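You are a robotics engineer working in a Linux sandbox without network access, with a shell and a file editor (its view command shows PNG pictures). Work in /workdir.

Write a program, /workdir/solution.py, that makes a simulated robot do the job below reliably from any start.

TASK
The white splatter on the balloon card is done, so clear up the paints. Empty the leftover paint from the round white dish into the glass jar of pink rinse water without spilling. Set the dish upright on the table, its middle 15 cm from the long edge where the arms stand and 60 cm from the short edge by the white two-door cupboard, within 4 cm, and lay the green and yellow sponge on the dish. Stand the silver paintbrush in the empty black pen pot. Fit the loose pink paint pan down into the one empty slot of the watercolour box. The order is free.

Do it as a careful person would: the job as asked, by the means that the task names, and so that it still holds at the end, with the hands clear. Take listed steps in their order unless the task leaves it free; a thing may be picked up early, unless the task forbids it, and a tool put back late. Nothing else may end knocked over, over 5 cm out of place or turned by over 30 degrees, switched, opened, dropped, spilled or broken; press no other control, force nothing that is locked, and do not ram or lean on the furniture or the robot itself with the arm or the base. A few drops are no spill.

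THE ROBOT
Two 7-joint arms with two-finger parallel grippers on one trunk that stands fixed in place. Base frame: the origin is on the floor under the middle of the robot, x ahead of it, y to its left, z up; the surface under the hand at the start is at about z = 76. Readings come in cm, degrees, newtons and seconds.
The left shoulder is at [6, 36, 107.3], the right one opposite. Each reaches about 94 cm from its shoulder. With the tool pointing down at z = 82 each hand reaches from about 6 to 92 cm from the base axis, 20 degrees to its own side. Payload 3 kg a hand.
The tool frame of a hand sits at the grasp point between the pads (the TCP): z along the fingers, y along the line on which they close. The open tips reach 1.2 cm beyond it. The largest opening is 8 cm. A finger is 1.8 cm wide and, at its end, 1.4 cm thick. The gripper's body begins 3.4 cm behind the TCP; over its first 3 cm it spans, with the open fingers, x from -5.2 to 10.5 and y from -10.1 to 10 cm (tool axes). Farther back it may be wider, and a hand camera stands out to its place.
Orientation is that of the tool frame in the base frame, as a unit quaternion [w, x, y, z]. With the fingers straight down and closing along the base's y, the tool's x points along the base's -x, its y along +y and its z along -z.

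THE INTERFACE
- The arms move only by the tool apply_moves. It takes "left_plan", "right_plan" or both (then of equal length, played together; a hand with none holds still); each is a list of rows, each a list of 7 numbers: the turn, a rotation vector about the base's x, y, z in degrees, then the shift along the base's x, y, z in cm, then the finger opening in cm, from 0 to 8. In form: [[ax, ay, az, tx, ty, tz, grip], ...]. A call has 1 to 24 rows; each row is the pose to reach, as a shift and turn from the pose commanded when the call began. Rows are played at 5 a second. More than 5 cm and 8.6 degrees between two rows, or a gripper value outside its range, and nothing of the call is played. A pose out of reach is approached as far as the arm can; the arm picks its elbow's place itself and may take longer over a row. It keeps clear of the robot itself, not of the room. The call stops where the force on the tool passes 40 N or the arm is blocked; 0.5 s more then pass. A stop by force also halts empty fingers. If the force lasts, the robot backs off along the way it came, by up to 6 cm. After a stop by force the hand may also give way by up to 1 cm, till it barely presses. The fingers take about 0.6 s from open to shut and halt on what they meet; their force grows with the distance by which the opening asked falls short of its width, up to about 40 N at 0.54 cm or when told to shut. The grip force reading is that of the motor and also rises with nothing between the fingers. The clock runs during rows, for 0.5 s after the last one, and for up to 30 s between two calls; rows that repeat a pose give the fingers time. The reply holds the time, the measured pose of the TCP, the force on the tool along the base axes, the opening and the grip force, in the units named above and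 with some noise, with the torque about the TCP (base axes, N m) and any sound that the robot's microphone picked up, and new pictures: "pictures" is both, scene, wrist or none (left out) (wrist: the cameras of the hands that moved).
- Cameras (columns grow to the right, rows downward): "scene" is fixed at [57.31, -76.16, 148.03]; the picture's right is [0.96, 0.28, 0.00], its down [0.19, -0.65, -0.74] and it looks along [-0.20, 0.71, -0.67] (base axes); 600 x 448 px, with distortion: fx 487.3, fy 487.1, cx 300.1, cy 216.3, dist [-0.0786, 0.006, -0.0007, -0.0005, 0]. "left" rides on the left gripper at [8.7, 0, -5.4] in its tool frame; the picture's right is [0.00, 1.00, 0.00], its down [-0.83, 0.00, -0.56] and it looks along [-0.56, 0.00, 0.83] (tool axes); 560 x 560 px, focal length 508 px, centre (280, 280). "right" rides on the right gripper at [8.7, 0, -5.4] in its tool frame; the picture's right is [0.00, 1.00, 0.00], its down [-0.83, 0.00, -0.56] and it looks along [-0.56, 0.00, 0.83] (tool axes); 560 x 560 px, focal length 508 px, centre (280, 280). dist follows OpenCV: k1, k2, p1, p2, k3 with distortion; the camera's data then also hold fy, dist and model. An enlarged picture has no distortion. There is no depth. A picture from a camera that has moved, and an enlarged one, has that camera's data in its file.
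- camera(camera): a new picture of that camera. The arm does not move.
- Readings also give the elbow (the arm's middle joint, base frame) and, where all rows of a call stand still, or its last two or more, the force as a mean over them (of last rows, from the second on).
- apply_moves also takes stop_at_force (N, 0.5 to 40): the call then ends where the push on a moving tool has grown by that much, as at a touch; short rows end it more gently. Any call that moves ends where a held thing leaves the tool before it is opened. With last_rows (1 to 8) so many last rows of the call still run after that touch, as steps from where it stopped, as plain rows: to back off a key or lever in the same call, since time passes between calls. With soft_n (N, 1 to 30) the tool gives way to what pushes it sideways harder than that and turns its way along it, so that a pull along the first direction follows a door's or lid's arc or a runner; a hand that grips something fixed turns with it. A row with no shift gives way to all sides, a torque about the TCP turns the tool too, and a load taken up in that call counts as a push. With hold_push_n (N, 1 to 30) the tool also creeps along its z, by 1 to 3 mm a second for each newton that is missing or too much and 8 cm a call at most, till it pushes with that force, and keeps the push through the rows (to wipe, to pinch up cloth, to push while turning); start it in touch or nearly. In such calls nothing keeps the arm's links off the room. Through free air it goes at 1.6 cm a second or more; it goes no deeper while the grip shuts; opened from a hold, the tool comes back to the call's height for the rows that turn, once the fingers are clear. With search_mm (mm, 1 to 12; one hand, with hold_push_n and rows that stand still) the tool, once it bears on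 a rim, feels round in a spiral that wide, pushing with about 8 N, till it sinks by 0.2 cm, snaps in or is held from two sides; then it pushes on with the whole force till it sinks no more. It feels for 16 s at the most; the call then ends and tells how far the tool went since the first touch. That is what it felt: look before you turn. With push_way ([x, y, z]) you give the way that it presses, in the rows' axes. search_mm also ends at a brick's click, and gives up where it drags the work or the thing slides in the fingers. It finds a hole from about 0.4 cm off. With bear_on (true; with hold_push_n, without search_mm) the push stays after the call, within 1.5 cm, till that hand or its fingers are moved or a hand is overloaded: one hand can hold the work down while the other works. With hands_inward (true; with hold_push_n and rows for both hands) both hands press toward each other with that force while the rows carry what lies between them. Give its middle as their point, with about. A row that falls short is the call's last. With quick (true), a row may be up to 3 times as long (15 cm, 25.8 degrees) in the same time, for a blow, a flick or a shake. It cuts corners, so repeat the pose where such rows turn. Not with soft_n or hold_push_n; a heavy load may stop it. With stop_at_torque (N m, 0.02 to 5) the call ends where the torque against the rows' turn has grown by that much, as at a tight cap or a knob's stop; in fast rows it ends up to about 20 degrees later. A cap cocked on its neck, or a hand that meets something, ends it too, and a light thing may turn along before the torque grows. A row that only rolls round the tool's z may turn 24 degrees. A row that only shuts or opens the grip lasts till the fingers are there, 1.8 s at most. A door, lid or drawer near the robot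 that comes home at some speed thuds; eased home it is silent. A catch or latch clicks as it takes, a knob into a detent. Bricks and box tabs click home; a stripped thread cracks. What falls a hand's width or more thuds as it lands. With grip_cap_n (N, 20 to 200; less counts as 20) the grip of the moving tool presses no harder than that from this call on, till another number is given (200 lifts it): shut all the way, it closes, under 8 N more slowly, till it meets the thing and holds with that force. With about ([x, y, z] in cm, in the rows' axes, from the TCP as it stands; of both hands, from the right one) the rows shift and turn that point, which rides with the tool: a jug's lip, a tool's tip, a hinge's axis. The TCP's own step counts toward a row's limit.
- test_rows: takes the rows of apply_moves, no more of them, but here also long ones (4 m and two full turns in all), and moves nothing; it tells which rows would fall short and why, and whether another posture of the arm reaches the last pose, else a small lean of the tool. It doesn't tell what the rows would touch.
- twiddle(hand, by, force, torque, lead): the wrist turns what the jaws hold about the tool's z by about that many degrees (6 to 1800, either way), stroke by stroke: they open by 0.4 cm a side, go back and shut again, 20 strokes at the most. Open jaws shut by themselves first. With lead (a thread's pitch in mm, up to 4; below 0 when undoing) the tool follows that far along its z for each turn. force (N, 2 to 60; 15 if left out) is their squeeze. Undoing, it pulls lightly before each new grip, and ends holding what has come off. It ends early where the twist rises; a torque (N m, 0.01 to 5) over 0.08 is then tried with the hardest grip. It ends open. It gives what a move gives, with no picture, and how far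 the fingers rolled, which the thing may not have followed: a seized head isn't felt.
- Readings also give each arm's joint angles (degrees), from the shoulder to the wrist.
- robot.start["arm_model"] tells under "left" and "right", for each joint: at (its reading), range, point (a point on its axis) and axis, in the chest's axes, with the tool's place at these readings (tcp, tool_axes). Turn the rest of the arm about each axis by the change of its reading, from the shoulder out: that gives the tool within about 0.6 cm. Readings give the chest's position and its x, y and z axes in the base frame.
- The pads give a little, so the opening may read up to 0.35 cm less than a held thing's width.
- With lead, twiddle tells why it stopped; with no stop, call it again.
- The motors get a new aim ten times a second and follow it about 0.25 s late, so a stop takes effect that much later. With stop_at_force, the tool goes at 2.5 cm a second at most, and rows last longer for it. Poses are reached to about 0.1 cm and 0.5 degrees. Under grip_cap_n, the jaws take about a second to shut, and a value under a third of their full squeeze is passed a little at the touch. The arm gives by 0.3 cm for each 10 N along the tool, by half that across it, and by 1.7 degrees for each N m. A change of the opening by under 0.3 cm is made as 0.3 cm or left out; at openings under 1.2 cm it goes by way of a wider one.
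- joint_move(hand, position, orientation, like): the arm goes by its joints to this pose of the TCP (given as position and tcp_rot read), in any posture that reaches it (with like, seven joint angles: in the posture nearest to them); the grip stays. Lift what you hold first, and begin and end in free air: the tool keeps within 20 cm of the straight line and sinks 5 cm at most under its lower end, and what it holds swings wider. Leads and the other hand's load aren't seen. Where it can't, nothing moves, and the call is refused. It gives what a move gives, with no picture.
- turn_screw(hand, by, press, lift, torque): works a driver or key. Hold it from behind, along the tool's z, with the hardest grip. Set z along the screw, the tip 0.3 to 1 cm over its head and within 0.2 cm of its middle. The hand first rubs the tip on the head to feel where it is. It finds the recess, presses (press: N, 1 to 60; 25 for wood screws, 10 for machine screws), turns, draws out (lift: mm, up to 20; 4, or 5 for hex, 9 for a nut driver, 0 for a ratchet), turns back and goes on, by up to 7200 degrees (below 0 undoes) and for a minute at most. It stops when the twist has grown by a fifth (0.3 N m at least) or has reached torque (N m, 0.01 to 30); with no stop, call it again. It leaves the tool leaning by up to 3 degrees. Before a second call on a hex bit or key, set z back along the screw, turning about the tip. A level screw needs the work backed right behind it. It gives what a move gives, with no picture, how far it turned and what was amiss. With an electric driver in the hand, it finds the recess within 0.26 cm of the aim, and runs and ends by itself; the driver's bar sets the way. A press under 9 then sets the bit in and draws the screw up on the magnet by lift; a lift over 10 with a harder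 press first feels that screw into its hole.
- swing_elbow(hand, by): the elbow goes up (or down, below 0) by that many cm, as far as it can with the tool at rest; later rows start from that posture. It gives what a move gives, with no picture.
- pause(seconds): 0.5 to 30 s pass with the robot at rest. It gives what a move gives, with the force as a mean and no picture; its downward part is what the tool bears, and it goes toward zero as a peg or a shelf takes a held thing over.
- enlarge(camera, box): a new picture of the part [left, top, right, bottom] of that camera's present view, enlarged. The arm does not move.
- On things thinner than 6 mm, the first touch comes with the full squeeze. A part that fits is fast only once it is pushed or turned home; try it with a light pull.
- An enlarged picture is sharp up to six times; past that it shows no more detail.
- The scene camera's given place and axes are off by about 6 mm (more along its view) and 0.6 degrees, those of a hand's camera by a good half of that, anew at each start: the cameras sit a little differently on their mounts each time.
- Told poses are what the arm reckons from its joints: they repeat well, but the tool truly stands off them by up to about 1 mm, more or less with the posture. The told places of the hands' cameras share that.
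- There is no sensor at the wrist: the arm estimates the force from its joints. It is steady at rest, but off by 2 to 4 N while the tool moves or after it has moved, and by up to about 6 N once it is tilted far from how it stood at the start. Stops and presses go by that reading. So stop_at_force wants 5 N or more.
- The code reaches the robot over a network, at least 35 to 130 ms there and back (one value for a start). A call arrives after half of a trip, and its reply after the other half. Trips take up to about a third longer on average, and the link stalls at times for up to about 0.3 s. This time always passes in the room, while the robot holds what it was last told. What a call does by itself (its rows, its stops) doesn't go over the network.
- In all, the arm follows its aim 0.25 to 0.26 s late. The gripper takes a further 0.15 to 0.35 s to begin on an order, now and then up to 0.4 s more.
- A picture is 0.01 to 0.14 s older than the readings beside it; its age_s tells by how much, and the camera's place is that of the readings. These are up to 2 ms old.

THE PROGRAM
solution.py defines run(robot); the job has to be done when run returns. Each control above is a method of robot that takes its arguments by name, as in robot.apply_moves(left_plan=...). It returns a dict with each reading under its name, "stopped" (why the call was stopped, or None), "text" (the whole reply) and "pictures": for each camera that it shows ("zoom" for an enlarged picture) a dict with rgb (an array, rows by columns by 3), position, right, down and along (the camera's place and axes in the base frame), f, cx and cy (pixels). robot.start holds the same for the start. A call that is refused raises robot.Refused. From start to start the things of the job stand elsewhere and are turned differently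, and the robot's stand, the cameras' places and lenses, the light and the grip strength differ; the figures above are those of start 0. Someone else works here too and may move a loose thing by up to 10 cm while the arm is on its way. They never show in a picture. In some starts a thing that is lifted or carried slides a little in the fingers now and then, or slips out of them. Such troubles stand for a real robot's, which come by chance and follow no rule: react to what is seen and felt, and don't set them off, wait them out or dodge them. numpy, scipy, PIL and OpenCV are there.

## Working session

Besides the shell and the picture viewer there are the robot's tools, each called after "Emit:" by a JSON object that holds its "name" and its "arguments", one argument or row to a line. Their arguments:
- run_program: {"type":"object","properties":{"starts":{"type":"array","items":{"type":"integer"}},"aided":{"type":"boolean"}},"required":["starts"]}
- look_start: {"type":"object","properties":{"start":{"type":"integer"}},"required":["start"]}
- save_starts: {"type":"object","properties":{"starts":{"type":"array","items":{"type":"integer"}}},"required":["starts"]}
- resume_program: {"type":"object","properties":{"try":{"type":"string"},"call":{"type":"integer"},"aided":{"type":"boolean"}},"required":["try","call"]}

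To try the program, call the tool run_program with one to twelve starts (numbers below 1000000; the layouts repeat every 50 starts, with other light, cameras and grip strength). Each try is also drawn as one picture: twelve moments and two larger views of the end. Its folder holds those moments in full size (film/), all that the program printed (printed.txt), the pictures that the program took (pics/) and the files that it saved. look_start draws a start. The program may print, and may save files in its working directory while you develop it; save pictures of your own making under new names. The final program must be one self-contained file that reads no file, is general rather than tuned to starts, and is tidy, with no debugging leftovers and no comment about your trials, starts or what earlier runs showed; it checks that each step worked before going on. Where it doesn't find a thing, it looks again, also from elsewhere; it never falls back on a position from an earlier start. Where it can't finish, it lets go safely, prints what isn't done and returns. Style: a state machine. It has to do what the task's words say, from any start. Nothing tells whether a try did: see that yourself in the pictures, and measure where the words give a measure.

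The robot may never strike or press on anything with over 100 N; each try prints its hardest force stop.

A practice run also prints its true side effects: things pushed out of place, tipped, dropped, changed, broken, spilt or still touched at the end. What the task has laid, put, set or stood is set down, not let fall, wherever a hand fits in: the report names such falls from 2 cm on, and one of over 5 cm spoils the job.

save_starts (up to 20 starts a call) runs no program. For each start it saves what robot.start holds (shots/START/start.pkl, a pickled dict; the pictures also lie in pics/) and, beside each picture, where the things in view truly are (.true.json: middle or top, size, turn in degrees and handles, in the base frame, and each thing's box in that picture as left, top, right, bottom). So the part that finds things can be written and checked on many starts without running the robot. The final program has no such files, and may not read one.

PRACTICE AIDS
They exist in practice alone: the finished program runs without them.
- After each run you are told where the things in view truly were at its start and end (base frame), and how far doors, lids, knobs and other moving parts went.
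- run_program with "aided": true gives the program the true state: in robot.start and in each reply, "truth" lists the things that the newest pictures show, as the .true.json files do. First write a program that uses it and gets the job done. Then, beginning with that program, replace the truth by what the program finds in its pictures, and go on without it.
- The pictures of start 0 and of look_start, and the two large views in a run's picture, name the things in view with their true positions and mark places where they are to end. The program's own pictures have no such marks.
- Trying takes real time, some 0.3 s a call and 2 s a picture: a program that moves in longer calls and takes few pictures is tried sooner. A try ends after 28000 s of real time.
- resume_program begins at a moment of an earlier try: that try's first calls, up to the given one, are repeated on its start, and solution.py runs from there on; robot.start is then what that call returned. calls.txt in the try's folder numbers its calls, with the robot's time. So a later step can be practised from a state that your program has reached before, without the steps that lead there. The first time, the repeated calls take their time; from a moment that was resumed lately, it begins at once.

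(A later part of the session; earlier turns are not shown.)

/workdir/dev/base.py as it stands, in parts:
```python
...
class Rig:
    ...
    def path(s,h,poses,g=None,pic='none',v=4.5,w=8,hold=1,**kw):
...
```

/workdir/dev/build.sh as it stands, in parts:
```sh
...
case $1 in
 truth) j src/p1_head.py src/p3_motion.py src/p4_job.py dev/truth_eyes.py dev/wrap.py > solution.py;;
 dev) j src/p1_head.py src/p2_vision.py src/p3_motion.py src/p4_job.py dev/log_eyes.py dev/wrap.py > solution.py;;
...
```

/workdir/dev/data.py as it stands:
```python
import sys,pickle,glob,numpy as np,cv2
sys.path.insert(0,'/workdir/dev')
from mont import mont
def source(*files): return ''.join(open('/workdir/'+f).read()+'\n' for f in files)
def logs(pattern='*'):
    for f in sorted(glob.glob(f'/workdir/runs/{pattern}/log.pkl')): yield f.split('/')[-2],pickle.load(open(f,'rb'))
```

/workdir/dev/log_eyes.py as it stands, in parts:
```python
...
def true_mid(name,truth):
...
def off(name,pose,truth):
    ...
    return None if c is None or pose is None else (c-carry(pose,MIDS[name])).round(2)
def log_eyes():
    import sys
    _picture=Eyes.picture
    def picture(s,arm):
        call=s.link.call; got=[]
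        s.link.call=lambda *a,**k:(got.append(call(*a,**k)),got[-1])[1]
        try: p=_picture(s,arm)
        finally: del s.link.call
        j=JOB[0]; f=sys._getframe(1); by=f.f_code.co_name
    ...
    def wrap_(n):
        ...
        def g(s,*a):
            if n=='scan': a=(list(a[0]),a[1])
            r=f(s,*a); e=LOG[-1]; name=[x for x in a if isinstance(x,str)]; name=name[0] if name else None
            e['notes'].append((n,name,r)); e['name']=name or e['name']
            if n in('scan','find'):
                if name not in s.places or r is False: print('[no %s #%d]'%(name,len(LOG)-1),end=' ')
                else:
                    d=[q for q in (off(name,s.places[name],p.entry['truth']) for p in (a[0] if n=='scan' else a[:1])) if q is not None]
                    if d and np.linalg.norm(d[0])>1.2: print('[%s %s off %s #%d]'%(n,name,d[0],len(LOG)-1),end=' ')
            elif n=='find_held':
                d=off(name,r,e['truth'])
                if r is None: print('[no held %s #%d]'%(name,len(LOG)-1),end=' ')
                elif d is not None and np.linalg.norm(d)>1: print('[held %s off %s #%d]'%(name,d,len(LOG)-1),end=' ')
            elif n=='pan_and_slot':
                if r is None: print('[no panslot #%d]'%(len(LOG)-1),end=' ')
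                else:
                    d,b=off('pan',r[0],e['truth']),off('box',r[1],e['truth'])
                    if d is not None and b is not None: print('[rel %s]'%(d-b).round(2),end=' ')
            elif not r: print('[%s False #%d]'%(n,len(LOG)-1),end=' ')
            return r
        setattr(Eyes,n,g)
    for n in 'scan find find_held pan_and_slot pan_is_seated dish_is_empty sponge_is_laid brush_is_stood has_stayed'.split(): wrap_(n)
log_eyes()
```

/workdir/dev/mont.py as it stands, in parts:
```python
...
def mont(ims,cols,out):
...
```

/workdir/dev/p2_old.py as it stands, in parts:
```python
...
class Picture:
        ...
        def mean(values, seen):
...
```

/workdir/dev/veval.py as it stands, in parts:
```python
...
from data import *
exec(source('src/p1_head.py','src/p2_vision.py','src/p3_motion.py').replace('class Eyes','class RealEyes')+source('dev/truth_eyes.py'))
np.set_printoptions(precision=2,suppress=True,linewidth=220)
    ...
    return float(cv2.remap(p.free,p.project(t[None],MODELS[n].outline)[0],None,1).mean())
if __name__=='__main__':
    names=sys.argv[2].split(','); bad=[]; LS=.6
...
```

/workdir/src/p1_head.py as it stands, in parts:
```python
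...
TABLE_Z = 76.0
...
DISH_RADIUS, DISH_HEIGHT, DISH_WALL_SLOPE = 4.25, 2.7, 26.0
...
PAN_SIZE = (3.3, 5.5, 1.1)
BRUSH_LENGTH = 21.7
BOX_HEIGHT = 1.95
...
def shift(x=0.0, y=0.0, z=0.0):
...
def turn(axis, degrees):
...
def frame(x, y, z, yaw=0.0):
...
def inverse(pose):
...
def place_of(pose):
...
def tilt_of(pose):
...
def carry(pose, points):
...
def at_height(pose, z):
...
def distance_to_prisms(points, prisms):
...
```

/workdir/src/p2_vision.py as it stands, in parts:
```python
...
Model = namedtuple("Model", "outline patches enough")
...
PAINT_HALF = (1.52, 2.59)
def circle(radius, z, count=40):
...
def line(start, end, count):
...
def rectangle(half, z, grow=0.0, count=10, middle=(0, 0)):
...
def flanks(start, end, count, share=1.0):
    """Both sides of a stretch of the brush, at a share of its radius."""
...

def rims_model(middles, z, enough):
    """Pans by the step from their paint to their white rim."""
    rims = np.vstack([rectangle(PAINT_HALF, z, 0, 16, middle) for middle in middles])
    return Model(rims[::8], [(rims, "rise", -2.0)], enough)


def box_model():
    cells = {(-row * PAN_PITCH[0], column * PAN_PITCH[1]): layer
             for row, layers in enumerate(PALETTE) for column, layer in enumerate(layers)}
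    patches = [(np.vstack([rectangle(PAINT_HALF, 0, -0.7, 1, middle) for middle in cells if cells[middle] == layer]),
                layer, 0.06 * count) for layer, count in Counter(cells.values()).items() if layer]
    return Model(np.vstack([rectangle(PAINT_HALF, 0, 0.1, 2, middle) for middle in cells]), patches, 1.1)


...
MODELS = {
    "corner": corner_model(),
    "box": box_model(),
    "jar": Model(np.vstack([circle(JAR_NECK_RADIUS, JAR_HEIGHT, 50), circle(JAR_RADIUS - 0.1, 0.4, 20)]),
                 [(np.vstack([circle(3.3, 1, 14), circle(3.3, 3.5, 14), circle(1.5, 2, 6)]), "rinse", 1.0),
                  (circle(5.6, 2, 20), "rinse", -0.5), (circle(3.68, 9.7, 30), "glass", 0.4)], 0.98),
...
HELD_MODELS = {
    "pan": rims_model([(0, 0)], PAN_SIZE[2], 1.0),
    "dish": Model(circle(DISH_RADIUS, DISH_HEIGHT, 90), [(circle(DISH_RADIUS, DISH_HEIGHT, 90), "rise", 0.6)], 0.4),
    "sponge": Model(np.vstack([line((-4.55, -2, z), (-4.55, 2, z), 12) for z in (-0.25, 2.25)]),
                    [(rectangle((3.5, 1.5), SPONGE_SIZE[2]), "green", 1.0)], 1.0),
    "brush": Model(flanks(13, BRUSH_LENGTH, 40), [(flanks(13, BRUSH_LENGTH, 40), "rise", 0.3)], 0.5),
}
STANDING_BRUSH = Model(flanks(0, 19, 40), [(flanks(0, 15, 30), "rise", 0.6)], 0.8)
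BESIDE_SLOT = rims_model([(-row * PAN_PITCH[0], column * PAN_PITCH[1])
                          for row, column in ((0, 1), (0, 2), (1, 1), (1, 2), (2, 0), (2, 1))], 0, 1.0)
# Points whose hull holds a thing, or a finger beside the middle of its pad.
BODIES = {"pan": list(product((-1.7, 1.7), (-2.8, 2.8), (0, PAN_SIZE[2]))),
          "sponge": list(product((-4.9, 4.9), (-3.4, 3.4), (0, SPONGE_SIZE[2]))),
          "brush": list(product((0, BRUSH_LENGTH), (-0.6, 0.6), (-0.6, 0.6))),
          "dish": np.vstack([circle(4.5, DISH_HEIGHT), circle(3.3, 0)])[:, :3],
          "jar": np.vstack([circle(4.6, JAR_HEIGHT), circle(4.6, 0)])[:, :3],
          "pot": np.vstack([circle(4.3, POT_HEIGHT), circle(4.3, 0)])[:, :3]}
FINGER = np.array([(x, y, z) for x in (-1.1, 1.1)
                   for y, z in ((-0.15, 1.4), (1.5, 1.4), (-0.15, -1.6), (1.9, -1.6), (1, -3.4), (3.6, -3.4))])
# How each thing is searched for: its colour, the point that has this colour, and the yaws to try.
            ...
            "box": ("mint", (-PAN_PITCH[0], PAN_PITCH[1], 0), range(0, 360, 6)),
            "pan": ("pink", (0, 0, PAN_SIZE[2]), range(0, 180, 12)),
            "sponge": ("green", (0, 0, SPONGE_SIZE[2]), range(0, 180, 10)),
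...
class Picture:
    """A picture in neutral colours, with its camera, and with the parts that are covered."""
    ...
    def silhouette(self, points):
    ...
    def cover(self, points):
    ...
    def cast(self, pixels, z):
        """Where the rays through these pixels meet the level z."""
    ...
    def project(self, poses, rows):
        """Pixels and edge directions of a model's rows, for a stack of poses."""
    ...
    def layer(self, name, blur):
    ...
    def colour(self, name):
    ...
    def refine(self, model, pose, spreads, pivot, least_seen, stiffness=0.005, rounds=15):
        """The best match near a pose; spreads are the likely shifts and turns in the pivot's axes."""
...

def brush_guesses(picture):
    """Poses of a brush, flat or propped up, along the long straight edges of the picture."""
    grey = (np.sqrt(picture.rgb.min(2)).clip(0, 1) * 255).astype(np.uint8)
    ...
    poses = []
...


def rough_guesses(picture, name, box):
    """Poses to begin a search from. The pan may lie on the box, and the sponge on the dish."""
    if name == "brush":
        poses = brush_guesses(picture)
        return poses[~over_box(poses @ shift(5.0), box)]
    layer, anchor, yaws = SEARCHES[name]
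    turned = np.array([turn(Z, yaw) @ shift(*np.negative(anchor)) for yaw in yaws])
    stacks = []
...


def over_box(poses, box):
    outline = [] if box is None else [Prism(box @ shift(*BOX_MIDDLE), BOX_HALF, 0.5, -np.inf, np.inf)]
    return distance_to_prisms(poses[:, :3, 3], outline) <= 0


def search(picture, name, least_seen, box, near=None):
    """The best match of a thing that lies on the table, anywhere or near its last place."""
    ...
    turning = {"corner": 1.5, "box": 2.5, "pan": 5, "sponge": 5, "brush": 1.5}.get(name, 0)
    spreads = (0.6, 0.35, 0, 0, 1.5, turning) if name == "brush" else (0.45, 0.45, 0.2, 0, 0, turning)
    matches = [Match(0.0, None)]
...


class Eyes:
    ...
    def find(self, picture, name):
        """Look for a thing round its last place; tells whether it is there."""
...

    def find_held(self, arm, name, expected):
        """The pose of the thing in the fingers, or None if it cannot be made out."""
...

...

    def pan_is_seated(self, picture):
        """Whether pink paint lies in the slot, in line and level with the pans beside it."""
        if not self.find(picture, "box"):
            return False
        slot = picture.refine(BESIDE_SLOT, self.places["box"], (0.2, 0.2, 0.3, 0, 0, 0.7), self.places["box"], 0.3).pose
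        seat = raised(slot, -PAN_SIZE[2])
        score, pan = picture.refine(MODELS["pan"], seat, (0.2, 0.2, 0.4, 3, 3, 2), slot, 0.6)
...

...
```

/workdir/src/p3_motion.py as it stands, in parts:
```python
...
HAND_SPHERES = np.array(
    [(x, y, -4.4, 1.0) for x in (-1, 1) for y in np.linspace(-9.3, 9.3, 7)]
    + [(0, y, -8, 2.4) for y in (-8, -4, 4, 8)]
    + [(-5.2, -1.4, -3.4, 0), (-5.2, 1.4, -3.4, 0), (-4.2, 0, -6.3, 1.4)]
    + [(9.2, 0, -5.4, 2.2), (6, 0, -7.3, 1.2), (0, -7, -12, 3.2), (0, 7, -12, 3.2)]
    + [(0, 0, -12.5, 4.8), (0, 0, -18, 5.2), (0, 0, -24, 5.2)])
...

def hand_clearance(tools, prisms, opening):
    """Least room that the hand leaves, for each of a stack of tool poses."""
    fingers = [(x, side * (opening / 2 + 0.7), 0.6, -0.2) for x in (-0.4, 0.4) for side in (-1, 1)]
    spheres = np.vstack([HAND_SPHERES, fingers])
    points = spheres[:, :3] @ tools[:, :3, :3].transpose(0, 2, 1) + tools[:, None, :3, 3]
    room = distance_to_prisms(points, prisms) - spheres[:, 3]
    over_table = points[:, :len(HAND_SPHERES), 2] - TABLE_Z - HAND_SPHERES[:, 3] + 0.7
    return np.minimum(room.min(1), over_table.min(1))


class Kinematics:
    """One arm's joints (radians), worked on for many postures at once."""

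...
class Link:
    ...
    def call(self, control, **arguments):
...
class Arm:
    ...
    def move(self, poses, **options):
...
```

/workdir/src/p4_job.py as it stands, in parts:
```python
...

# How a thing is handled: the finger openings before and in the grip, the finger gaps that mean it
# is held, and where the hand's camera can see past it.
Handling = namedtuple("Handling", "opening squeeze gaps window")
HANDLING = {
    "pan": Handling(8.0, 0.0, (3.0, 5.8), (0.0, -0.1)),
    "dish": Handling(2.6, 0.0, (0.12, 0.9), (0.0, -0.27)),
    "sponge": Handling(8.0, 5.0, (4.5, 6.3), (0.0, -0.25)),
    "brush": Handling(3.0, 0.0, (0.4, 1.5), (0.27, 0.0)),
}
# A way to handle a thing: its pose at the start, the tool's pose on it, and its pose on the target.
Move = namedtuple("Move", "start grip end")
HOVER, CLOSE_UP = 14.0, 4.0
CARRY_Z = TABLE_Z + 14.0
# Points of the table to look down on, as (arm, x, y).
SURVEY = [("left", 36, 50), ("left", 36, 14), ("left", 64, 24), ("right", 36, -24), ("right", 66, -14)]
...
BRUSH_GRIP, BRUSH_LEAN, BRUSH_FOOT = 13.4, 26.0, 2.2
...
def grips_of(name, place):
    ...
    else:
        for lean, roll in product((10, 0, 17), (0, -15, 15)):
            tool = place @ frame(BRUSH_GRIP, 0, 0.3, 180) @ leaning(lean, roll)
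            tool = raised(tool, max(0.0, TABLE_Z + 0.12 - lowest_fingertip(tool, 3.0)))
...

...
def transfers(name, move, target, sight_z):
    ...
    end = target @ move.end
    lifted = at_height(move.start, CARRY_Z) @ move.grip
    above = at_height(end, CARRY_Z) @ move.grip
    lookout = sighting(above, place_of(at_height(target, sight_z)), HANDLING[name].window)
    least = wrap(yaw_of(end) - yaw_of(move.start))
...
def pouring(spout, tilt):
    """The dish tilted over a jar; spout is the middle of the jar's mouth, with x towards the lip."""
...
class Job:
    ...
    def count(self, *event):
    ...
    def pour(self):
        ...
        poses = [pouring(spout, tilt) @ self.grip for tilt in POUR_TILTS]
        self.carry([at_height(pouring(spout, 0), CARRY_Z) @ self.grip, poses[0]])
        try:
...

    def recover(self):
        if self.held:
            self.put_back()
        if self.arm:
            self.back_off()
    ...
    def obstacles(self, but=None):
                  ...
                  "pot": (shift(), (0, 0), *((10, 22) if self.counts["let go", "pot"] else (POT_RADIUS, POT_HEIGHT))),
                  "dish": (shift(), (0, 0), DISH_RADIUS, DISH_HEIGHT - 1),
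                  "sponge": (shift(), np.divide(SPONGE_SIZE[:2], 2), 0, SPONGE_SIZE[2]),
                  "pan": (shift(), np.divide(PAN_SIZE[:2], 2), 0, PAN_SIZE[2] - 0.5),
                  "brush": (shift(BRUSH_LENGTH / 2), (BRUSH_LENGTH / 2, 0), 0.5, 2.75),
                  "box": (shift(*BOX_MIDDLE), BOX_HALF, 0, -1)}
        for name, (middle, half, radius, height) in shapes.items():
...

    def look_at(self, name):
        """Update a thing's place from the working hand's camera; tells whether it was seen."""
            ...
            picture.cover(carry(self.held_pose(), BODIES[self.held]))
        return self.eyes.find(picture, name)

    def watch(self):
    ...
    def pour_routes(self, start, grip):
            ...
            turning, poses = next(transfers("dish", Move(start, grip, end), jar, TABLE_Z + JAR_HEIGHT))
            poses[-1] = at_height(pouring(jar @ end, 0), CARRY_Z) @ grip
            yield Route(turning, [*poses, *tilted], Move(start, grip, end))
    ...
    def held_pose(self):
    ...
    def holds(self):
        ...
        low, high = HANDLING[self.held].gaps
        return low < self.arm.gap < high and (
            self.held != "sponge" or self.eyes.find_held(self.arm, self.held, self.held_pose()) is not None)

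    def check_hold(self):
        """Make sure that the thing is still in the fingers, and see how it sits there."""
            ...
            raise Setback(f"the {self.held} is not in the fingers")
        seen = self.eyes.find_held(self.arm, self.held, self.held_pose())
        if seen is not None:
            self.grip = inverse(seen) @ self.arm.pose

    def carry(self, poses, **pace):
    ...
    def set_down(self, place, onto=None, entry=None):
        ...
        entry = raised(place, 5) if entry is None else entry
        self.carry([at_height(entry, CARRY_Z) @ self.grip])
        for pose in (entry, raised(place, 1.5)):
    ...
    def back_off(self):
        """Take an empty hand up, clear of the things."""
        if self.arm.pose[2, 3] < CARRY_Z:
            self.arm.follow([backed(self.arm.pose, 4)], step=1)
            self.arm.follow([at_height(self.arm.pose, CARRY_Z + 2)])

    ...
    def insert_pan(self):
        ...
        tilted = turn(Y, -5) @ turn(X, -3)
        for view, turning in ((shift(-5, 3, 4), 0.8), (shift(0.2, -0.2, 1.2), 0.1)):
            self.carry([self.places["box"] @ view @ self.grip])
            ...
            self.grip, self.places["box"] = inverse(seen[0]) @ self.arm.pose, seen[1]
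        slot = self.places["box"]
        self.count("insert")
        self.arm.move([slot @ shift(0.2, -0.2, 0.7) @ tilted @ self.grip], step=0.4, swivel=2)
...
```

```bash
cd /workdir; export OMP_NUM_THREADS=1 OPENBLAS_NUM_THREADS=1; cat > dev/v.py <<'E'
"""helpers for logs of runs with the real eyes;  python3 dev/v.py RUN [size idx...]"""
import sys,time; sys.path.insert(0,'/workdir/dev')
from data import *
exec(source('src/p1_head.py','src/p2_vision.py','src/p3_motion.py')+open('/workdir/dev/log_eyes.py').read().split('def log_eyes')[0])
np.set_printoptions(precision=2,suppress=True,linewidth=220)
def model_of(k): return {'slot':BESIDE_SLOT,'stand':STANDING_BRUSH}.get(k) or (HELD_MODELS[k[1:]] if k[0]=='h' else MODELS[k])
def pic(e,held=False):
    p=Picture(e['pic'],e['gains'])
    for s in(-1,1): p.cover(carry(e['tool'],(FINGER+(0,e['gap']/2,0))*(1,s,1)))
    if held and e['held']: p.cover(carry(e['held'][1],BODIES[e['held'][0]]))
    return p
def draw(p,model,pose,im=None,col=(0,255,0)):
    im=(p.rgb.clip(0,1)*255*(0.75+0.25*p.free[...,None])).astype(np.uint8) if im is None else im
    if pose is not None:
        rows=model.outline if len(model.outline)>20 or not model.patches else model.patches[0][0]
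        for u in p.project(pose[None],rows)[0][0]:
            if abs(u).max()<2000: cv2.circle(im,(int(u[0]*8),int(u[1]*8)),11,col,-1,cv2.LINE_AA,3)
    return im
def best(e):
    b={}
    for k,s,pose in e['fits']:
        if k not in b or s>b[k][0]: b[k]=(s,pose)
    return b
def show(L,idx,S=400,out='a',tag=''):
    ims=[]
    for i in idx:
        e=L[i]; p=pic(e); im=draw(p,None,None); txt=f"{tag}{i} {e['mode']}"
        for k,(s,pose) in best(e).items():
            if len(best(e))<4 or s>model_of(k).enough: draw(p,model_of(k),pose,im); txt+=f' {k}{s:.2f}'
        cv2.putText(im,txt,(3,22),0,.7,(255,255,0),2); ims.append(cv2.resize(im,(S,S),interpolation=cv2.INTER_AREA))
    if out: mont(ims,min(len(ims),1700//S),f'/workdir/view/{out}.png')
    return ims
def load(r): return pickle.load(open(f'/workdir/runs/{r}/log.pkl','rb'))
if __name__=='__main__':
    L=load(sys.argv[1])
    if len(sys.argv)==2: print(' '.join(f"{i}@{e['call']}:{e['mode']}/"+','.join(f'{k}{s:.2f}' for k,(s,_) in best(e).items()) for i,e in enumerate(L)))
    else: show(L,range(len(L)) if sys.argv[3]=='all' else map(int,sys.argv[3:]),int(sys.argv[2]))
E
python3 - <<'E'
import sys; sys.argv=['x']; __name__='m'
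exec(open('/workdir/dev/v.py').read())
A=load('018_start11'); B=load('018_start3')
ims=show(B,[9,14,15],out=None,tag='s3 ')+show(B,[29],out=None,tag='s3 ')+show(A,[69,86,111,117,115,116,125,126],out=None,tag='s11 ')
mont(ims,4,'view/a.png')
for r in('018_start3','018_start5','018_start9','018_start11'):
    L=load(r); print(r,[ '%.2f'%best(e)['box'][0] for e in L if e['mode']=='look_at' and 'box' in best(e)][:6])
    print('  pan slide',' '.join('%d:%s'%(e['call'],((true_mid('pan',e['truth'])-place_of(e['tool']))@e['tool'][:3,:3])[[0,2]].round(1).tolist()) for e in L if e['mode']=='find_held' and e['held'][0]=='pan' and true_mid('pan',e['truth']) is not None))
E
```

```text
018_start3 ['0.65', '1.68', '0.65', '1.64', '0.65', '1.68']
  pan slide 38:[-0.0, 1.4] 65:[-0.6, 1.4] 69:[-0.8, 1.3] 76:[-0.7, 1.4] 83:[-0.7, 1.4] 90:[-0.8, 1.6]
018_start5 ['0.73', '1.62', '0.75', '1.69', '0.76', '1.70']
  pan slide 38:[-0.0, 1.6] 42:[-0.1, 1.6] 49:[-0.0, 1.7] 56:[-0.0, 1.6] 63:[-0.0, 1.6] 71:[-0.0, 1.6] 102:[-0.0, 1.6] 106:[-0.1, 1.6] 113:[-0.1, 1.6] 120:[0.0, 1.6] 127:[-0.0, 1.6] 135:[-0.0, 1.6] 169:[-0.0, 1.7] 173:[0.0, 1.7] 180:[0.0, 1.6] 187:[-0.0, 1.6] 194:[-0.0, 1.7] 202:[-0.1, 1.6] 235:[-0.0, 1.6] 239:[-0.1, 1.6] 246:[-0.0, 1.7] 253:[-0.1, 1.6] 260:[-0.0, 1.6] 268:[-0.0, 1.6] 301:[-0.1, 1.7] 305:[-0.0, 1.6] 312:[-0.1, 1.6] 319:[-0.0, 1.7] 326:[-0.0, 1.6] 334:[-0.1, 1.6]
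018_start9 ['0.59', '1.59', '0.63', '1.65', '0.64', '1.65']
  pan slide 38:[-0.1, 1.6] 42:[-0.2, 1.6] 49:[-0.1, 1.5] 56:[-0.1, 1.5] 63:[-0.2, 1.7] 71:[-0.2, 1.7] 92:[-0.2, 1.6] 96:[-0.3, 1.6] 103:[-0.2, 1.6] 110:[-0.2, 1.6] 117:[-0.3, 1.7] 139:[-0.3, 1.5] 143:[-0.2, 1.5] 150:[-0.3, 1.5] 157:[-0.2, 1.5] 164:[-0.3, 1.6] 172:[-0.3, 1.6] 195:[-0.2, 1.5] 212:[-0.1, 1.6] 216:[-0.2, 1.5] 223:[-0.2, 1.6] 230:[-0.2, 1.6] 237:[-0.2, 1.6] 245:[-0.2, 1.6]
018_start11 ['0.69', '1.68', '0.63', '1.70', '0.65', '1.61']
  pan slide 33:[-0.3, 1.5] 38:[-0.4, 1.7] 45:[-0.4, 1.7] 52:[-0.5, 1.8] 59:[-0.5, 1.8] 68:[-0.4, 1.7] 107:[-0.3, 1.4] 111:[-0.4, 1.6] 118:[-0.4, 1.6] 125:[-0.4, 1.6] 132:[-0.5, 1.6] 140:[-0.4, 1.6] 163:[-0.3, 1.5] 167:[-0.4, 1.5] 174:[-0.3, 1.5] 181:[-0.3, 1.5] 188:[-0.3, 1.5] 196:[-0.3, 1.5] 218:[-0.2, 1.5] 222:[-0.3, 1.5] 229:[-0.3, 1.5] 236:[-0.3, 1.5] 243:[-0.3, 1.5] 251:[-0.4, 1.7]
```

View /workdir/view/a.png

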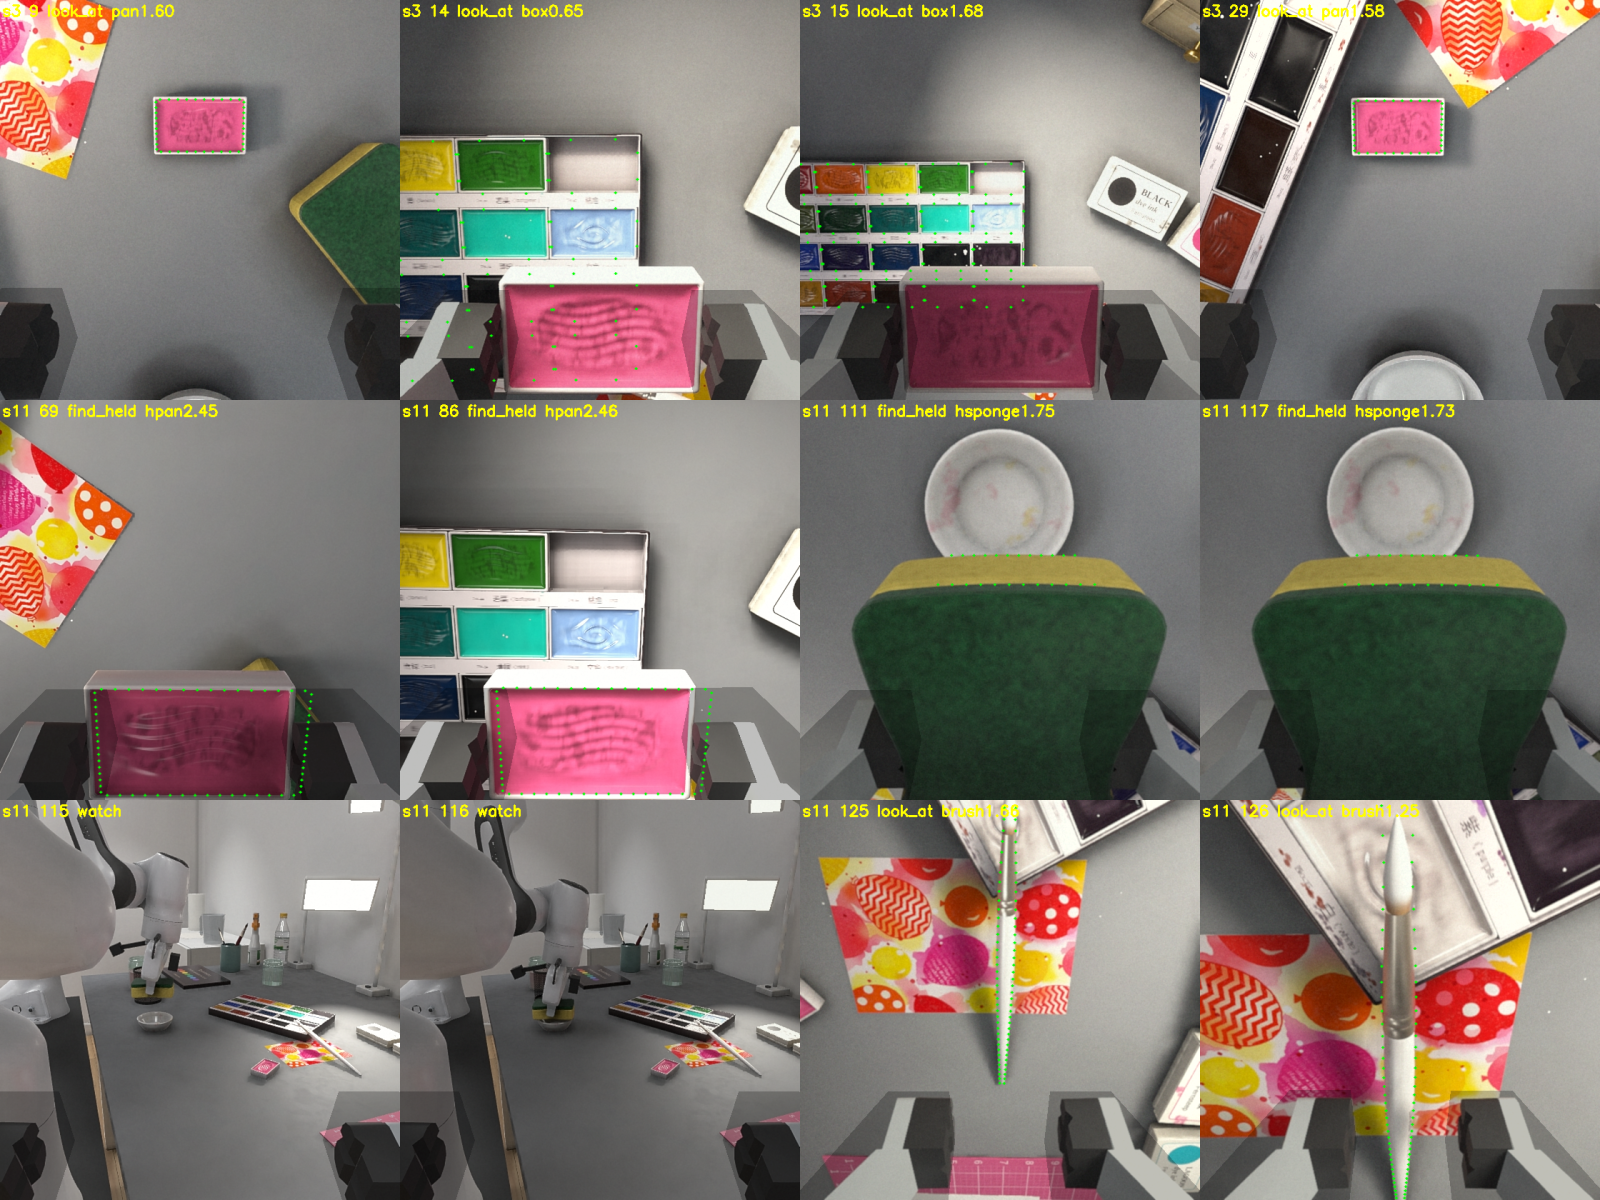

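```bash
cd /workdir; export OMP_NUM_THREADS=1 OPENBLAS_NUM_THREADS=1; cat > dev/ed.py <<'E'
def edit(p,*pairs):
    p='/workdir/'+p; s=open(p).read()
    for a,b in pairs:
        if isinstance(a,tuple):
            i=s.index(a[0]); k=s.index(a[1],i) if a[1] else len(s); s=s[:i]+b+s[k:]
        else:
            assert s.count(a)==1,(s.count(a),a); s=s.replace(a,b)
    open(p,'w').write(s)
E
python3 - <<'E'
import sys; sys.path.insert(0,'dev'); from ed import edit
edit('src/p2_vision.py',
 ('((-0.15, 1.4), (1.5, 1.4), (-0.15, -1.6), (1.9, -1.6), (1, -3.4), (3.6, -3.4))','((0.45, 1.4), (1.5, 1.4), (0.45, -1.6), (1.9, -1.6), (1.3, -3.4), (3.6, -3.4))'),
 (('def rims_model','def box_model'),'''def rims_model(middles, z, layer, enough):
    """Pans by the step from their paint to their white rim; the first has this colour."""
    rims = np.vstack([rectangle(PAINT_HALF, z, 0, 16, middle) for middle in middles])
    return Model(rims[::4], [(rims, "rise", -2.0), (rectangle(PAINT_HALF, z, -0.6, 4, middles[0]), layer, 1.0)], enough)


'''),
 ('rims_model([(0, 0)], PAN_SIZE[2], 1.0)','rims_model([(0, 0)], PAN_SIZE[2], "pink", 2.2)'),
 (('    "sponge": Model(np.vstack([line((-4.55','    "brush": Model(flanks(13'),''),
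 ('(2, 0), (2, 1))], 0, 1.0)','(2, 0), (2, 1))], 0, "green", 2.2)'),
 (('def brush_guesses','def rough_guesses'),'''def brush_guesses(picture, box):
    """Poses of a brush along the long straight edges of the picture, propped up where it crosses the box."""
    grey = (np.sqrt(picture.rgb.min(2)).clip(0, 1) * 255).astype(np.uint8)
    segments = cv2.createLineSegmentDetector().detect(grey)[0]
    poses = []
    for segment, z in product([] if segments is None else segments.reshape(-1, 2, 2), (0.5, 1.2)):
        a, b = picture.cast(segment, TABLE_Z + z)
        if 2.5 < np.linalg.norm(b - a) < BRUSH_LENGTH:
            for start, end in ((a, b), (b, a)):
                yaw = np.degrees(np.arctan2(*(end - start)[1::-1]))
                poses += [frame(*start[:2], TABLE_Z + 0.2, yaw + swerve) @ shift(-back, side)
                          for back in (0, 2, 4.5, 8, 12) for side, swerve in ((0.25, 2), (-0.25, -2), (0.45, 0), (-0.45, 0))]
    poses = np.array(poses).reshape(-1, 4, 4)
    free_length = np.full(len(poses), np.inf)
    for along in np.arange(BRUSH_LENGTH - 2, 0, -0.5):
        free_length[over_box(poses @ shift(along), box)] = along
    return np.array([pose @ turn(Y, -max(1.5, np.degrees((BOX_HEIGHT + 0.35) / length)))
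                     for pose, length in zip(poses, free_length) if length > 7]).reshape(-1, 4, 4)


'''),
 ('''        poses = brush_guesses(picture)
        return poses[~over_box(poses @ shift(5.0), box)]
''','''        return brush_guesses(picture, box)
'''),
 ('BOX_HALF, 0.5, -np.inf','BOX_HALF, 0.3, -np.inf'),
 ('(0.6, 0.35, 0, 0, 1.5, turning)','(0.6, 0.35, 0, 0, 0, turning)'),
 (('    def find_held','    def pan_is_seated'),'''    def find_slot(self, picture, doubt):
        """Measure the slot closely from the pans beside it; tells whether they are where expected."""
        before = self.places["box"]
        score, pose = picture.refine(BESIDE_SLOT, before, doubt * np.array([1, 1, 0.7, 0, 0, 2.5]), before, 0.04)
        if score > BESIDE_SLOT.enough:
            self.places["box"] = pose
        return score > BESIDE_SLOT.enough

    def find_held(self, arm, name, expected):
        """The pose of the thing in the fingers; the expected one if it cannot be made out."""
        model, least_seen = HELD_MODELS[name], 0.9 if name == "pan" else 0.3
        score, pose = self.picture(arm).refine(model, expected, (0.35, 0.3, 0.35, 1.5, 4, 1.5), arm.pose, least_seen,
                                               0.02 if name == "brush" else 0.005)
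        return pose if score > model.enough else expected

    def sponge_is_held(self, arm, expected):
        picture = self.picture(arm)
        body = picture.silhouette(carry(expected, BODIES["sponge"])) > 0
        return (picture.layer("green", 0) + picture.layer("yellow", 0))[body].mean() > 0.55

'''),
 ('''        if not self.find(picture, "box"):
            return False
        slot = picture.refine(BESIDE_SLOT, self.places["box"], (0.2, 0.2, 0.3, 0, 0, 0.7), self.places["box"], 0.3).pose
''','''        if not (self.find_slot(picture, 0.4) or self.find(picture, "box") and self.find_slot(picture, 0.4)):
            return False
        slot = self.places["box"]
'''))
edit('src/p3_motion.py',
 (('def hand_clearance','class Kinematics'),'''def hand_clearance(tools, prisms, opening):
    """Least room that the hand leaves, for each of a stack of tool poses; the fingertips just have to fit."""
    def carried(points):
        return np.asarray(points) @ tools[:, :3, :3].transpose(0, 2, 1) + tools[:, None, :3, 3]

    middles = carried(HAND_SPHERES[:, :3])
    room = np.minimum(distance_to_prisms(middles, prisms), middles[..., 2] - TABLE_Z + 0.7) - HAND_SPHERES[:, 3]
    tips = carried([(x, side * (opening / 2 + 0.7), 0.5) for x in (-0.4, 0.4) for side in (-1, 1)])
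    return np.where(distance_to_prisms(tips, prisms).min(1) > 0.8, room.min(1), -1)


'''))
edit('src/p4_job.py',
 (('# How a thing is handled','# A way to handle'),'''# How a thing is handled: the finger openings before and in the grip, the finger gaps that mean it
# is held, the level on which it is carried, and where the hand's camera can see past it.
Handling = namedtuple("Handling", "opening squeeze gaps level window")
HANDLING = {
    "pan": Handling(7.6, 0.0, (3.0, 5.8), TABLE_Z + 7.5, (0.2, -0.2)),
    "dish": Handling(2.6, 0.0, (0.12, 0.9), TABLE_Z + 14, (0.0, -0.27)),
    "sponge": Handling(8.0, 5.0, (4.5, 6.3), TABLE_Z + 14, (0.0, -0.25)),
    "brush": Handling(3.0, 0.0, (0.4, 1.5), TABLE_Z + 14, (0.27, 0.0)),
}
'''),
 ('CARRY_Z = TABLE_Z + 14.0\n',''),
 ('frame(BRUSH_GRIP, 0, 0.3, 180)','frame(BRUSH_GRIP, 0, 0, 180)'),
 ('''    lifted = at_height(move.start, CARRY_Z) @ move.grip
    above = at_height(end, CARRY_Z) @ move.grip
''','''    lifted, above = (at_height(pose, HANDLING[name].level) @ move.grip for pose in (move.start, end))
'''),
 ('self.carry([at_height(pouring(spout, 0), CARRY_Z) @ self.grip, poses[0]])','self.carry([at_height(pouring(spout, 0), HANDLING["dish"].level) @ self.grip, poses[0]])'),
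 ('poses[-1] = at_height(pouring(jar @ end, 0), CARRY_Z) @ grip','poses[-1] = at_height(pouring(jar @ end, 0), HANDLING["dish"].level) @ grip'),
 ('self.carry([at_height(entry, CARRY_Z) @ self.grip])','self.carry([at_height(entry, HANDLING[self.held].level) @ self.grip])'),
 ('''        if self.arm.pose[2, 3] < CARRY_Z:
''','''        if self.arm.pose[2, 3] < TABLE_Z + HOVER:
'''),
 ('at_height(self.arm.pose, CARRY_Z + 2)','at_height(self.arm.pose, TABLE_Z + HOVER + 2)'),
 ('DISH_RADIUS, DISH_HEIGHT - 1),','DISH_RADIUS, DISH_HEIGHT),'),('PAN_SIZE[2] - 0.5),','PAN_SIZE[2]),'),('BOX_HALF, 0, -1)}','BOX_HALF, 0, -0.3)}'),
 ('''        return self.eyes.find(picture, name)
''','''        return name == "box" and self.eyes.find_slot(picture, doubt) or self.eyes.find(picture, name)
'''),
 ('def look_at(self, name):','def look_at(self, name, doubt=0.4):'),
 ('''        return low < self.arm.gap < high and (
            self.held != "sponge" or self.eyes.find_held(self.arm, self.held, self.held_pose()) is not None)
''','''        return low < self.arm.gap < high and (self.held != "sponge" or self.eyes.sponge_is_held(self.arm, self.held_pose()))
'''),
 ('''        seen = self.eyes.find_held(self.arm, self.held, self.held_pose())
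        if seen is not None:
            self.grip = inverse(seen) @ self.arm.pose
''','''        if self.held in HELD_MODELS:
            self.grip = inverse(self.eyes.find_held(self.arm, self.held, self.held_pose())) @ self.arm.pose
'''),
 (('        for view, turning in ((shift(-5','        slot = self.places["box"]\n        self.count("insert")'),'''        self.carry([self.places["box"] @ shift(0.2, -0.2, 1.2) @ self.grip])
        self.check_hold()
        if not self.look_at("box", doubt=0.08):
            return False
'''),
 ('''    def recover(self):
        if self.held:
''','''    def recover(self):
        if self.held:
            self.link.call("pause", seconds=1)
'''))
edit('dev/log_eyes.py',("'scan find find_held pan_and_slot pan","'scan find find_held find_slot sponge_is_held pan"),
 (("            elif n=='pan_and_slot':","            elif not r:"),'''            elif n=='find_slot' and r and e['held']:
                d,b=off('pan',e['held'][1],e['truth']),off('box',s.places['box'],e['truth'])
                if d is not None and b is not None: print('[rel %s]'%(d-b).round(2),end=' ')
'''),("if r is None: print('[no held","if r is a[2]: print('[no held"))
E
cat > dev/t1.py <<'E'
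import sys; sys.argv=['x']; __name__='m'
exec(open('/workdir/dev/v.py').read())
for r in('018_start3','018_start5','018_start9','018_start11'):
    L=load(r); out=[]; prev=None; box=[e['places']['box'] for e in L if 'box' in e['places']][0]
    for i,e in enumerate(L):
        if e['mode']=='watch':
            p=pic(e)
            if e['notes'] and e['notes'][0][0]=='has_stayed':
                n=e['notes'][0][1]; body=prev.silhouette(carry(e['places'][n],BODIES[n]))*prev.free>0
                a=prev.layer('edges',1); b=p.layer('edges',1); f=lambda b:(a*b)[body].sum()/(a*a)[body].sum()
                k=int(round(3*p.focal/np.linalg.norm(place_of(p.camera)-place_of(e['places'][n]))))
                out.append('%s %.2f(%.2f %.2f)'%(n[0],f(b),f(np.roll(b,k,1)),f(np.roll(b,max(1,k//3),0))))
            prev=p
    print(r,*out)
    print('   brush',[('%.2f'%m.score,round(tilt_of(m.pose),1),off('brush',m.pose,e['truth'])) for e in [L[4]]+[e for e in L if e['name']=='brush' and e['mode']=='look_at'] for m in [search(pic(e),'brush',.6,box)]])
E
python3 dev/t1.py | sed 's/np.float64//g; s/array//g'
```

```text
018_start3 j 0.72(0.30 0.21) j 0.85(0.27 0.37) j 0.87(0.26 0.38) j 0.90(0.24 0.34) j 0.90(0.19 0.32) j 0.84(0.17 0.29) d 0.95(0.28 0.18) d 0.81(0.24 0.17) d 0.47(0.24 0.47) p 0.95(0.14 0.38) p 0.93(0.11 0.33) p 0.74(0.13 0.26)
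   brush [('1.93', (8.1), ([-0.52, -0.03, -0.06])), ('1.73', (9.0), ([-0.18,  0.41, -0.22])), ('1.76', (9.6), ([-0.15,  0.69, -0.35])), ('1.78', (8.1), ([-0.18,  0.55, -0.06])), ('1.63', (7.2), ([-0.17,  1.1 ,  0.11]))]
018_start5 j 0.94(0.17 0.24) j 0.95(0.17 0.27) j 0.97(0.19 0.27) j 0.89(0.17 0.23) j 0.87(0.14 0.23) j 0.91(0.15 0.23) d 0.97(0.24 0.14) d 0.84(0.20 0.14) d 0.46(0.20 0.46) p 0.95(0.19 0.20) p 0.90(0.16 0.17) p 0.65(0.05 0.13)
   brush [('1.88', (7.7), ([-0.06, -0.66,  0.03])), ('1.76', (9.6), ([ 0.25,  0.05, -0.35])), ('1.34', (7.9), ([ 0.18, -0.64, -0.02])), ('1.80', (9.6), ([ 0.24,  0.24, -0.35])), ('1.66', (7.7), ([0.19, 0.07, 0.03])), ('2.18', (1.5), ([-0.28, -0.04,  0.01])), ('2.07', (1.5), ([-0.24, -0.06,  0.01]))]
018_start9 j 0.92(0.20 0.25) j 0.96(0.20 0.30) j 0.94(0.22 0.28) j 0.87(0.20 0.24) j 0.85(0.15 0.20) j 0.89(0.16 0.24) d 0.98(0.26 0.31) d 0.88(0.24 0.32) d 0.60(0.29 0.45) p 0.97(0.24 0.57) p 0.99(0.24 0.54) p 0.85(0.26 0.49)
   brush [('1.92', (7.2), ([-0.65,  0.14,  0.11])), ('1.77', (10.0), ([ 0.35,  0.34, -0.42])), ('1.75', (8.7), ([ 0.34,  0.08, -0.17])), ('1.61', (8.1), ([ 0.31,  0.73, -0.06]))]
018_start11 j 0.96(0.26 0.43) j 0.98(0.26 0.43) j 0.97(0.25 0.42) j 0.96(0.24 0.43) j 0.97(0.24 0.42) j 0.95(0.26 0.43) d 0.99(0.24 0.26) d 0.88(0.21 0.25) d 0.39(0.12 0.49) d 0.98(0.23 0.26) d 0.87(0.22 0.24) d 0.44(0.12 0.39)
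   brush [('1.96', (7.2), ([ 0.14, -0.43,  0.11])), ('1.72', (8.4), ([-0.02, -0.84, -0.11])), ('1.25', (7.7), ([-0.07, -1.59,  0.03])), ('1.75', (9.6), ([-0.  , -0.65, -0.35])), ('1.65', (8.1), ([-0.02, -0.67, -0.06]))]
```

```bash
cd /workdir && wc -l src/*.py && cat dev/build.sh && cat src/p1_head.py
```

```text
  137 src/p1_head.py
  396 src/p2_vision.py
  359 src/p3_motion.py
  616 src/p4_job.py
 1508 total
#!/bin/bash
# build.sh truth | dev | final
cd /workdir
j(){ for f in "$@"; do cat $f; echo; done; }
case $1 in
 truth) j src/p1_head.py src/p3_motion.py src/p4_job.py dev/truth_eyes.py dev/wrap.py > solution.py;;
 dev) j src/p1_head.py src/p2_vision.py src/p3_motion.py src/p4_job.py dev/log_eyes.py dev/wrap.py > solution.py;;
 final) (j src/p1_head.py src/p2_vision.py src/p3_motion.py; cat src/p4_job.py) > solution.py;;
esac
python3 -m py_compile solution.py && wc -l solution.py
"""Clear up the paints: fit the pink pan, empty and set the dish, lay the sponge, stand the brush.

Lengths are in cm and angles in degrees unless noted; poses are 4x4 matrices in the base frame.
The file has four parts: shapes, vision, motion, and the state machine that does the job.
"""
from collections import Counter, namedtuple
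from itertools import islice, product

import cv2
import numpy as np
from scipy import ndimage, optimize
from scipy.spatial.transform import Rotation

# ======================================================================== shapes

TABLE_Z = 76.0
DISH_GOAL = (15.0, -60.0)       # from the table's corner between the arms' edge and the cupboard's
DISH_RADIUS, DISH_HEIGHT, DISH_WALL_SLOPE = 4.25, 2.7, 26.0
JAR_RADIUS, JAR_NECK_RADIUS, JAR_HEIGHT = 4.3, 3.85, 10.0
POT_RADIUS, POT_HEIGHT, POT_FLOOR = 4.0, 9.8, 0.4
SPONGE_SIZE = (9.5, 6.5, 3.2)
PAN_SIZE = (3.3, 5.5, 1.1)
BRUSH_LENGTH = 21.7
BOX_HEIGHT = 1.95
PAN_PITCH = (4.22, 5.51)
BOX_MIDDLE, BOX_HALF = (-6.7, 11.0), (8.6, 14.0)    # in the frame of the empty slot
SYMMETRY = {"pan": 180.0, "sponge": 180.0, "dish": 1e-6, "jar": 1e-6, "pot": 1e-6}    # periods of the yaw

# Furniture and supplies that the arms keep clear of, from the same corner of the table:
# (x from, x to, y from, y to, z from, z to), with z from the table top.
KEEP_OUT = (
    (56, 90, -75, -53, 47, 58),     # head of the tall lamp
    (66, 90, -55, -14, 23, 37),     # panel lamp
    (58, 66, -39, -31, 0, 9),       # jar of clean water
    (51, 90, -21, 0, 0, 22),        # brush pot and bottles
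    (74, 90, -109, -73, 0, 17),     # chest of drawers
    (57, 65, -110, -79, 0, 2),      # ink pads
    (30, 48, -31, -2, 0, 1.5),      # lid of the watercolour box
    (34, 72, -170, -116, 0, 9),     # stamps and heat tool
    (30, 90, 2, 60, 0, 28),         # cupboard
    (84, 99, -170, 60, 0, 99),      # wall
)

X, Y, Z = np.eye(3)
# An upright body: a rectangle of half sides `half` round `pose`, grown by `radius`.
Prism = namedtuple("Prism", "pose half radius bottom top")


def shift(x=0.0, y=0.0, z=0.0):
    pose = np.eye(4)
    pose[:3, 3] = x, y, z
    return pose


def turn(axis, degrees):
    pose = np.eye(4)
    pose[:3, :3] = cv2.Rodrigues(np.radians(degrees) * np.asarray(axis, float))[0]
    return pose


def frame(x, y, z, yaw=0.0):
    return shift(x, y, z) @ turn(Z, yaw)


def inverse(pose):
    return np.linalg.inv(pose)


def place_of(pose):
    return pose[:3, 3]


def yaw_of(pose):
    return np.degrees(np.arctan2(pose[1, 0], pose[0, 0]))


def tilt_of(pose):
    return np.degrees(np.arccos(np.clip(pose[2, 2], -1, 1)))


def wrap(degrees, period=360.0):
    return (degrees + period / 2) % period - period / 2


def carry(pose, points):
    return np.asarray(points, float) @ pose[:3, :3].T + pose[:3, 3]


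def raised(pose, by):
    return shift(z=by) @ pose


def at_height(pose, z):
    return raised(pose, z - pose[2, 3])


def upright(pose, z=TABLE_Z):
    return frame(pose[0, 3], pose[1, 3], z, yaw_of(pose))


def difference(a, b):
    """Distance and angle between two poses."""
    cosine = (np.trace(a[:3, :3].T @ b[:3, :3]) - 1) / 2
    return np.linalg.norm(place_of(a) - place_of(b)), np.degrees(np.arccos(np.clip(cosine, -1, 1)))


def apart(a, b):
    """Level distance between two poses."""
    return np.linalg.norm(a[:2, 3] - b[:2, 3])


def between(a, b, share):
    pose = np.eye(4)
    step = Rotation.from_matrix(b[:3, :3] @ a[:3, :3].T).as_rotvec()
    pose[:3, :3] = cv2.Rodrigues(step * share)[0] @ a[:3, :3]
    pose[:3, 3] = place_of(a) + share * (place_of(b) - place_of(a))
    return pose


def distance_to_prisms(points, prisms):
    nearest = np.full(points.shape[:-1], np.inf)
    for prism in prisms:
        local = np.abs((points[..., :2] - prism.pose[:2, 3]) @ prism.pose[:2, :2]) - prism.half
        level = np.hypot(np.maximum(local[..., 0], 0), np.maximum(local[..., 1], 0)) - prism.radius
        upright = np.maximum(points[..., 2] - prism.top, prism.bottom - points[..., 2])
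        outside = np.hypot(np.maximum(level, 0), np.maximum(upright, 0))
        nearest = np.minimum(nearest, outside + np.minimum(np.maximum(level, upright), 0))
    return nearest


class Setback(Exception):
    """A step did not work out; the state machine lets go, looks again and retries."""


class Refusal(Setback):
    """The robot refused a call, and nothing moved."""
```

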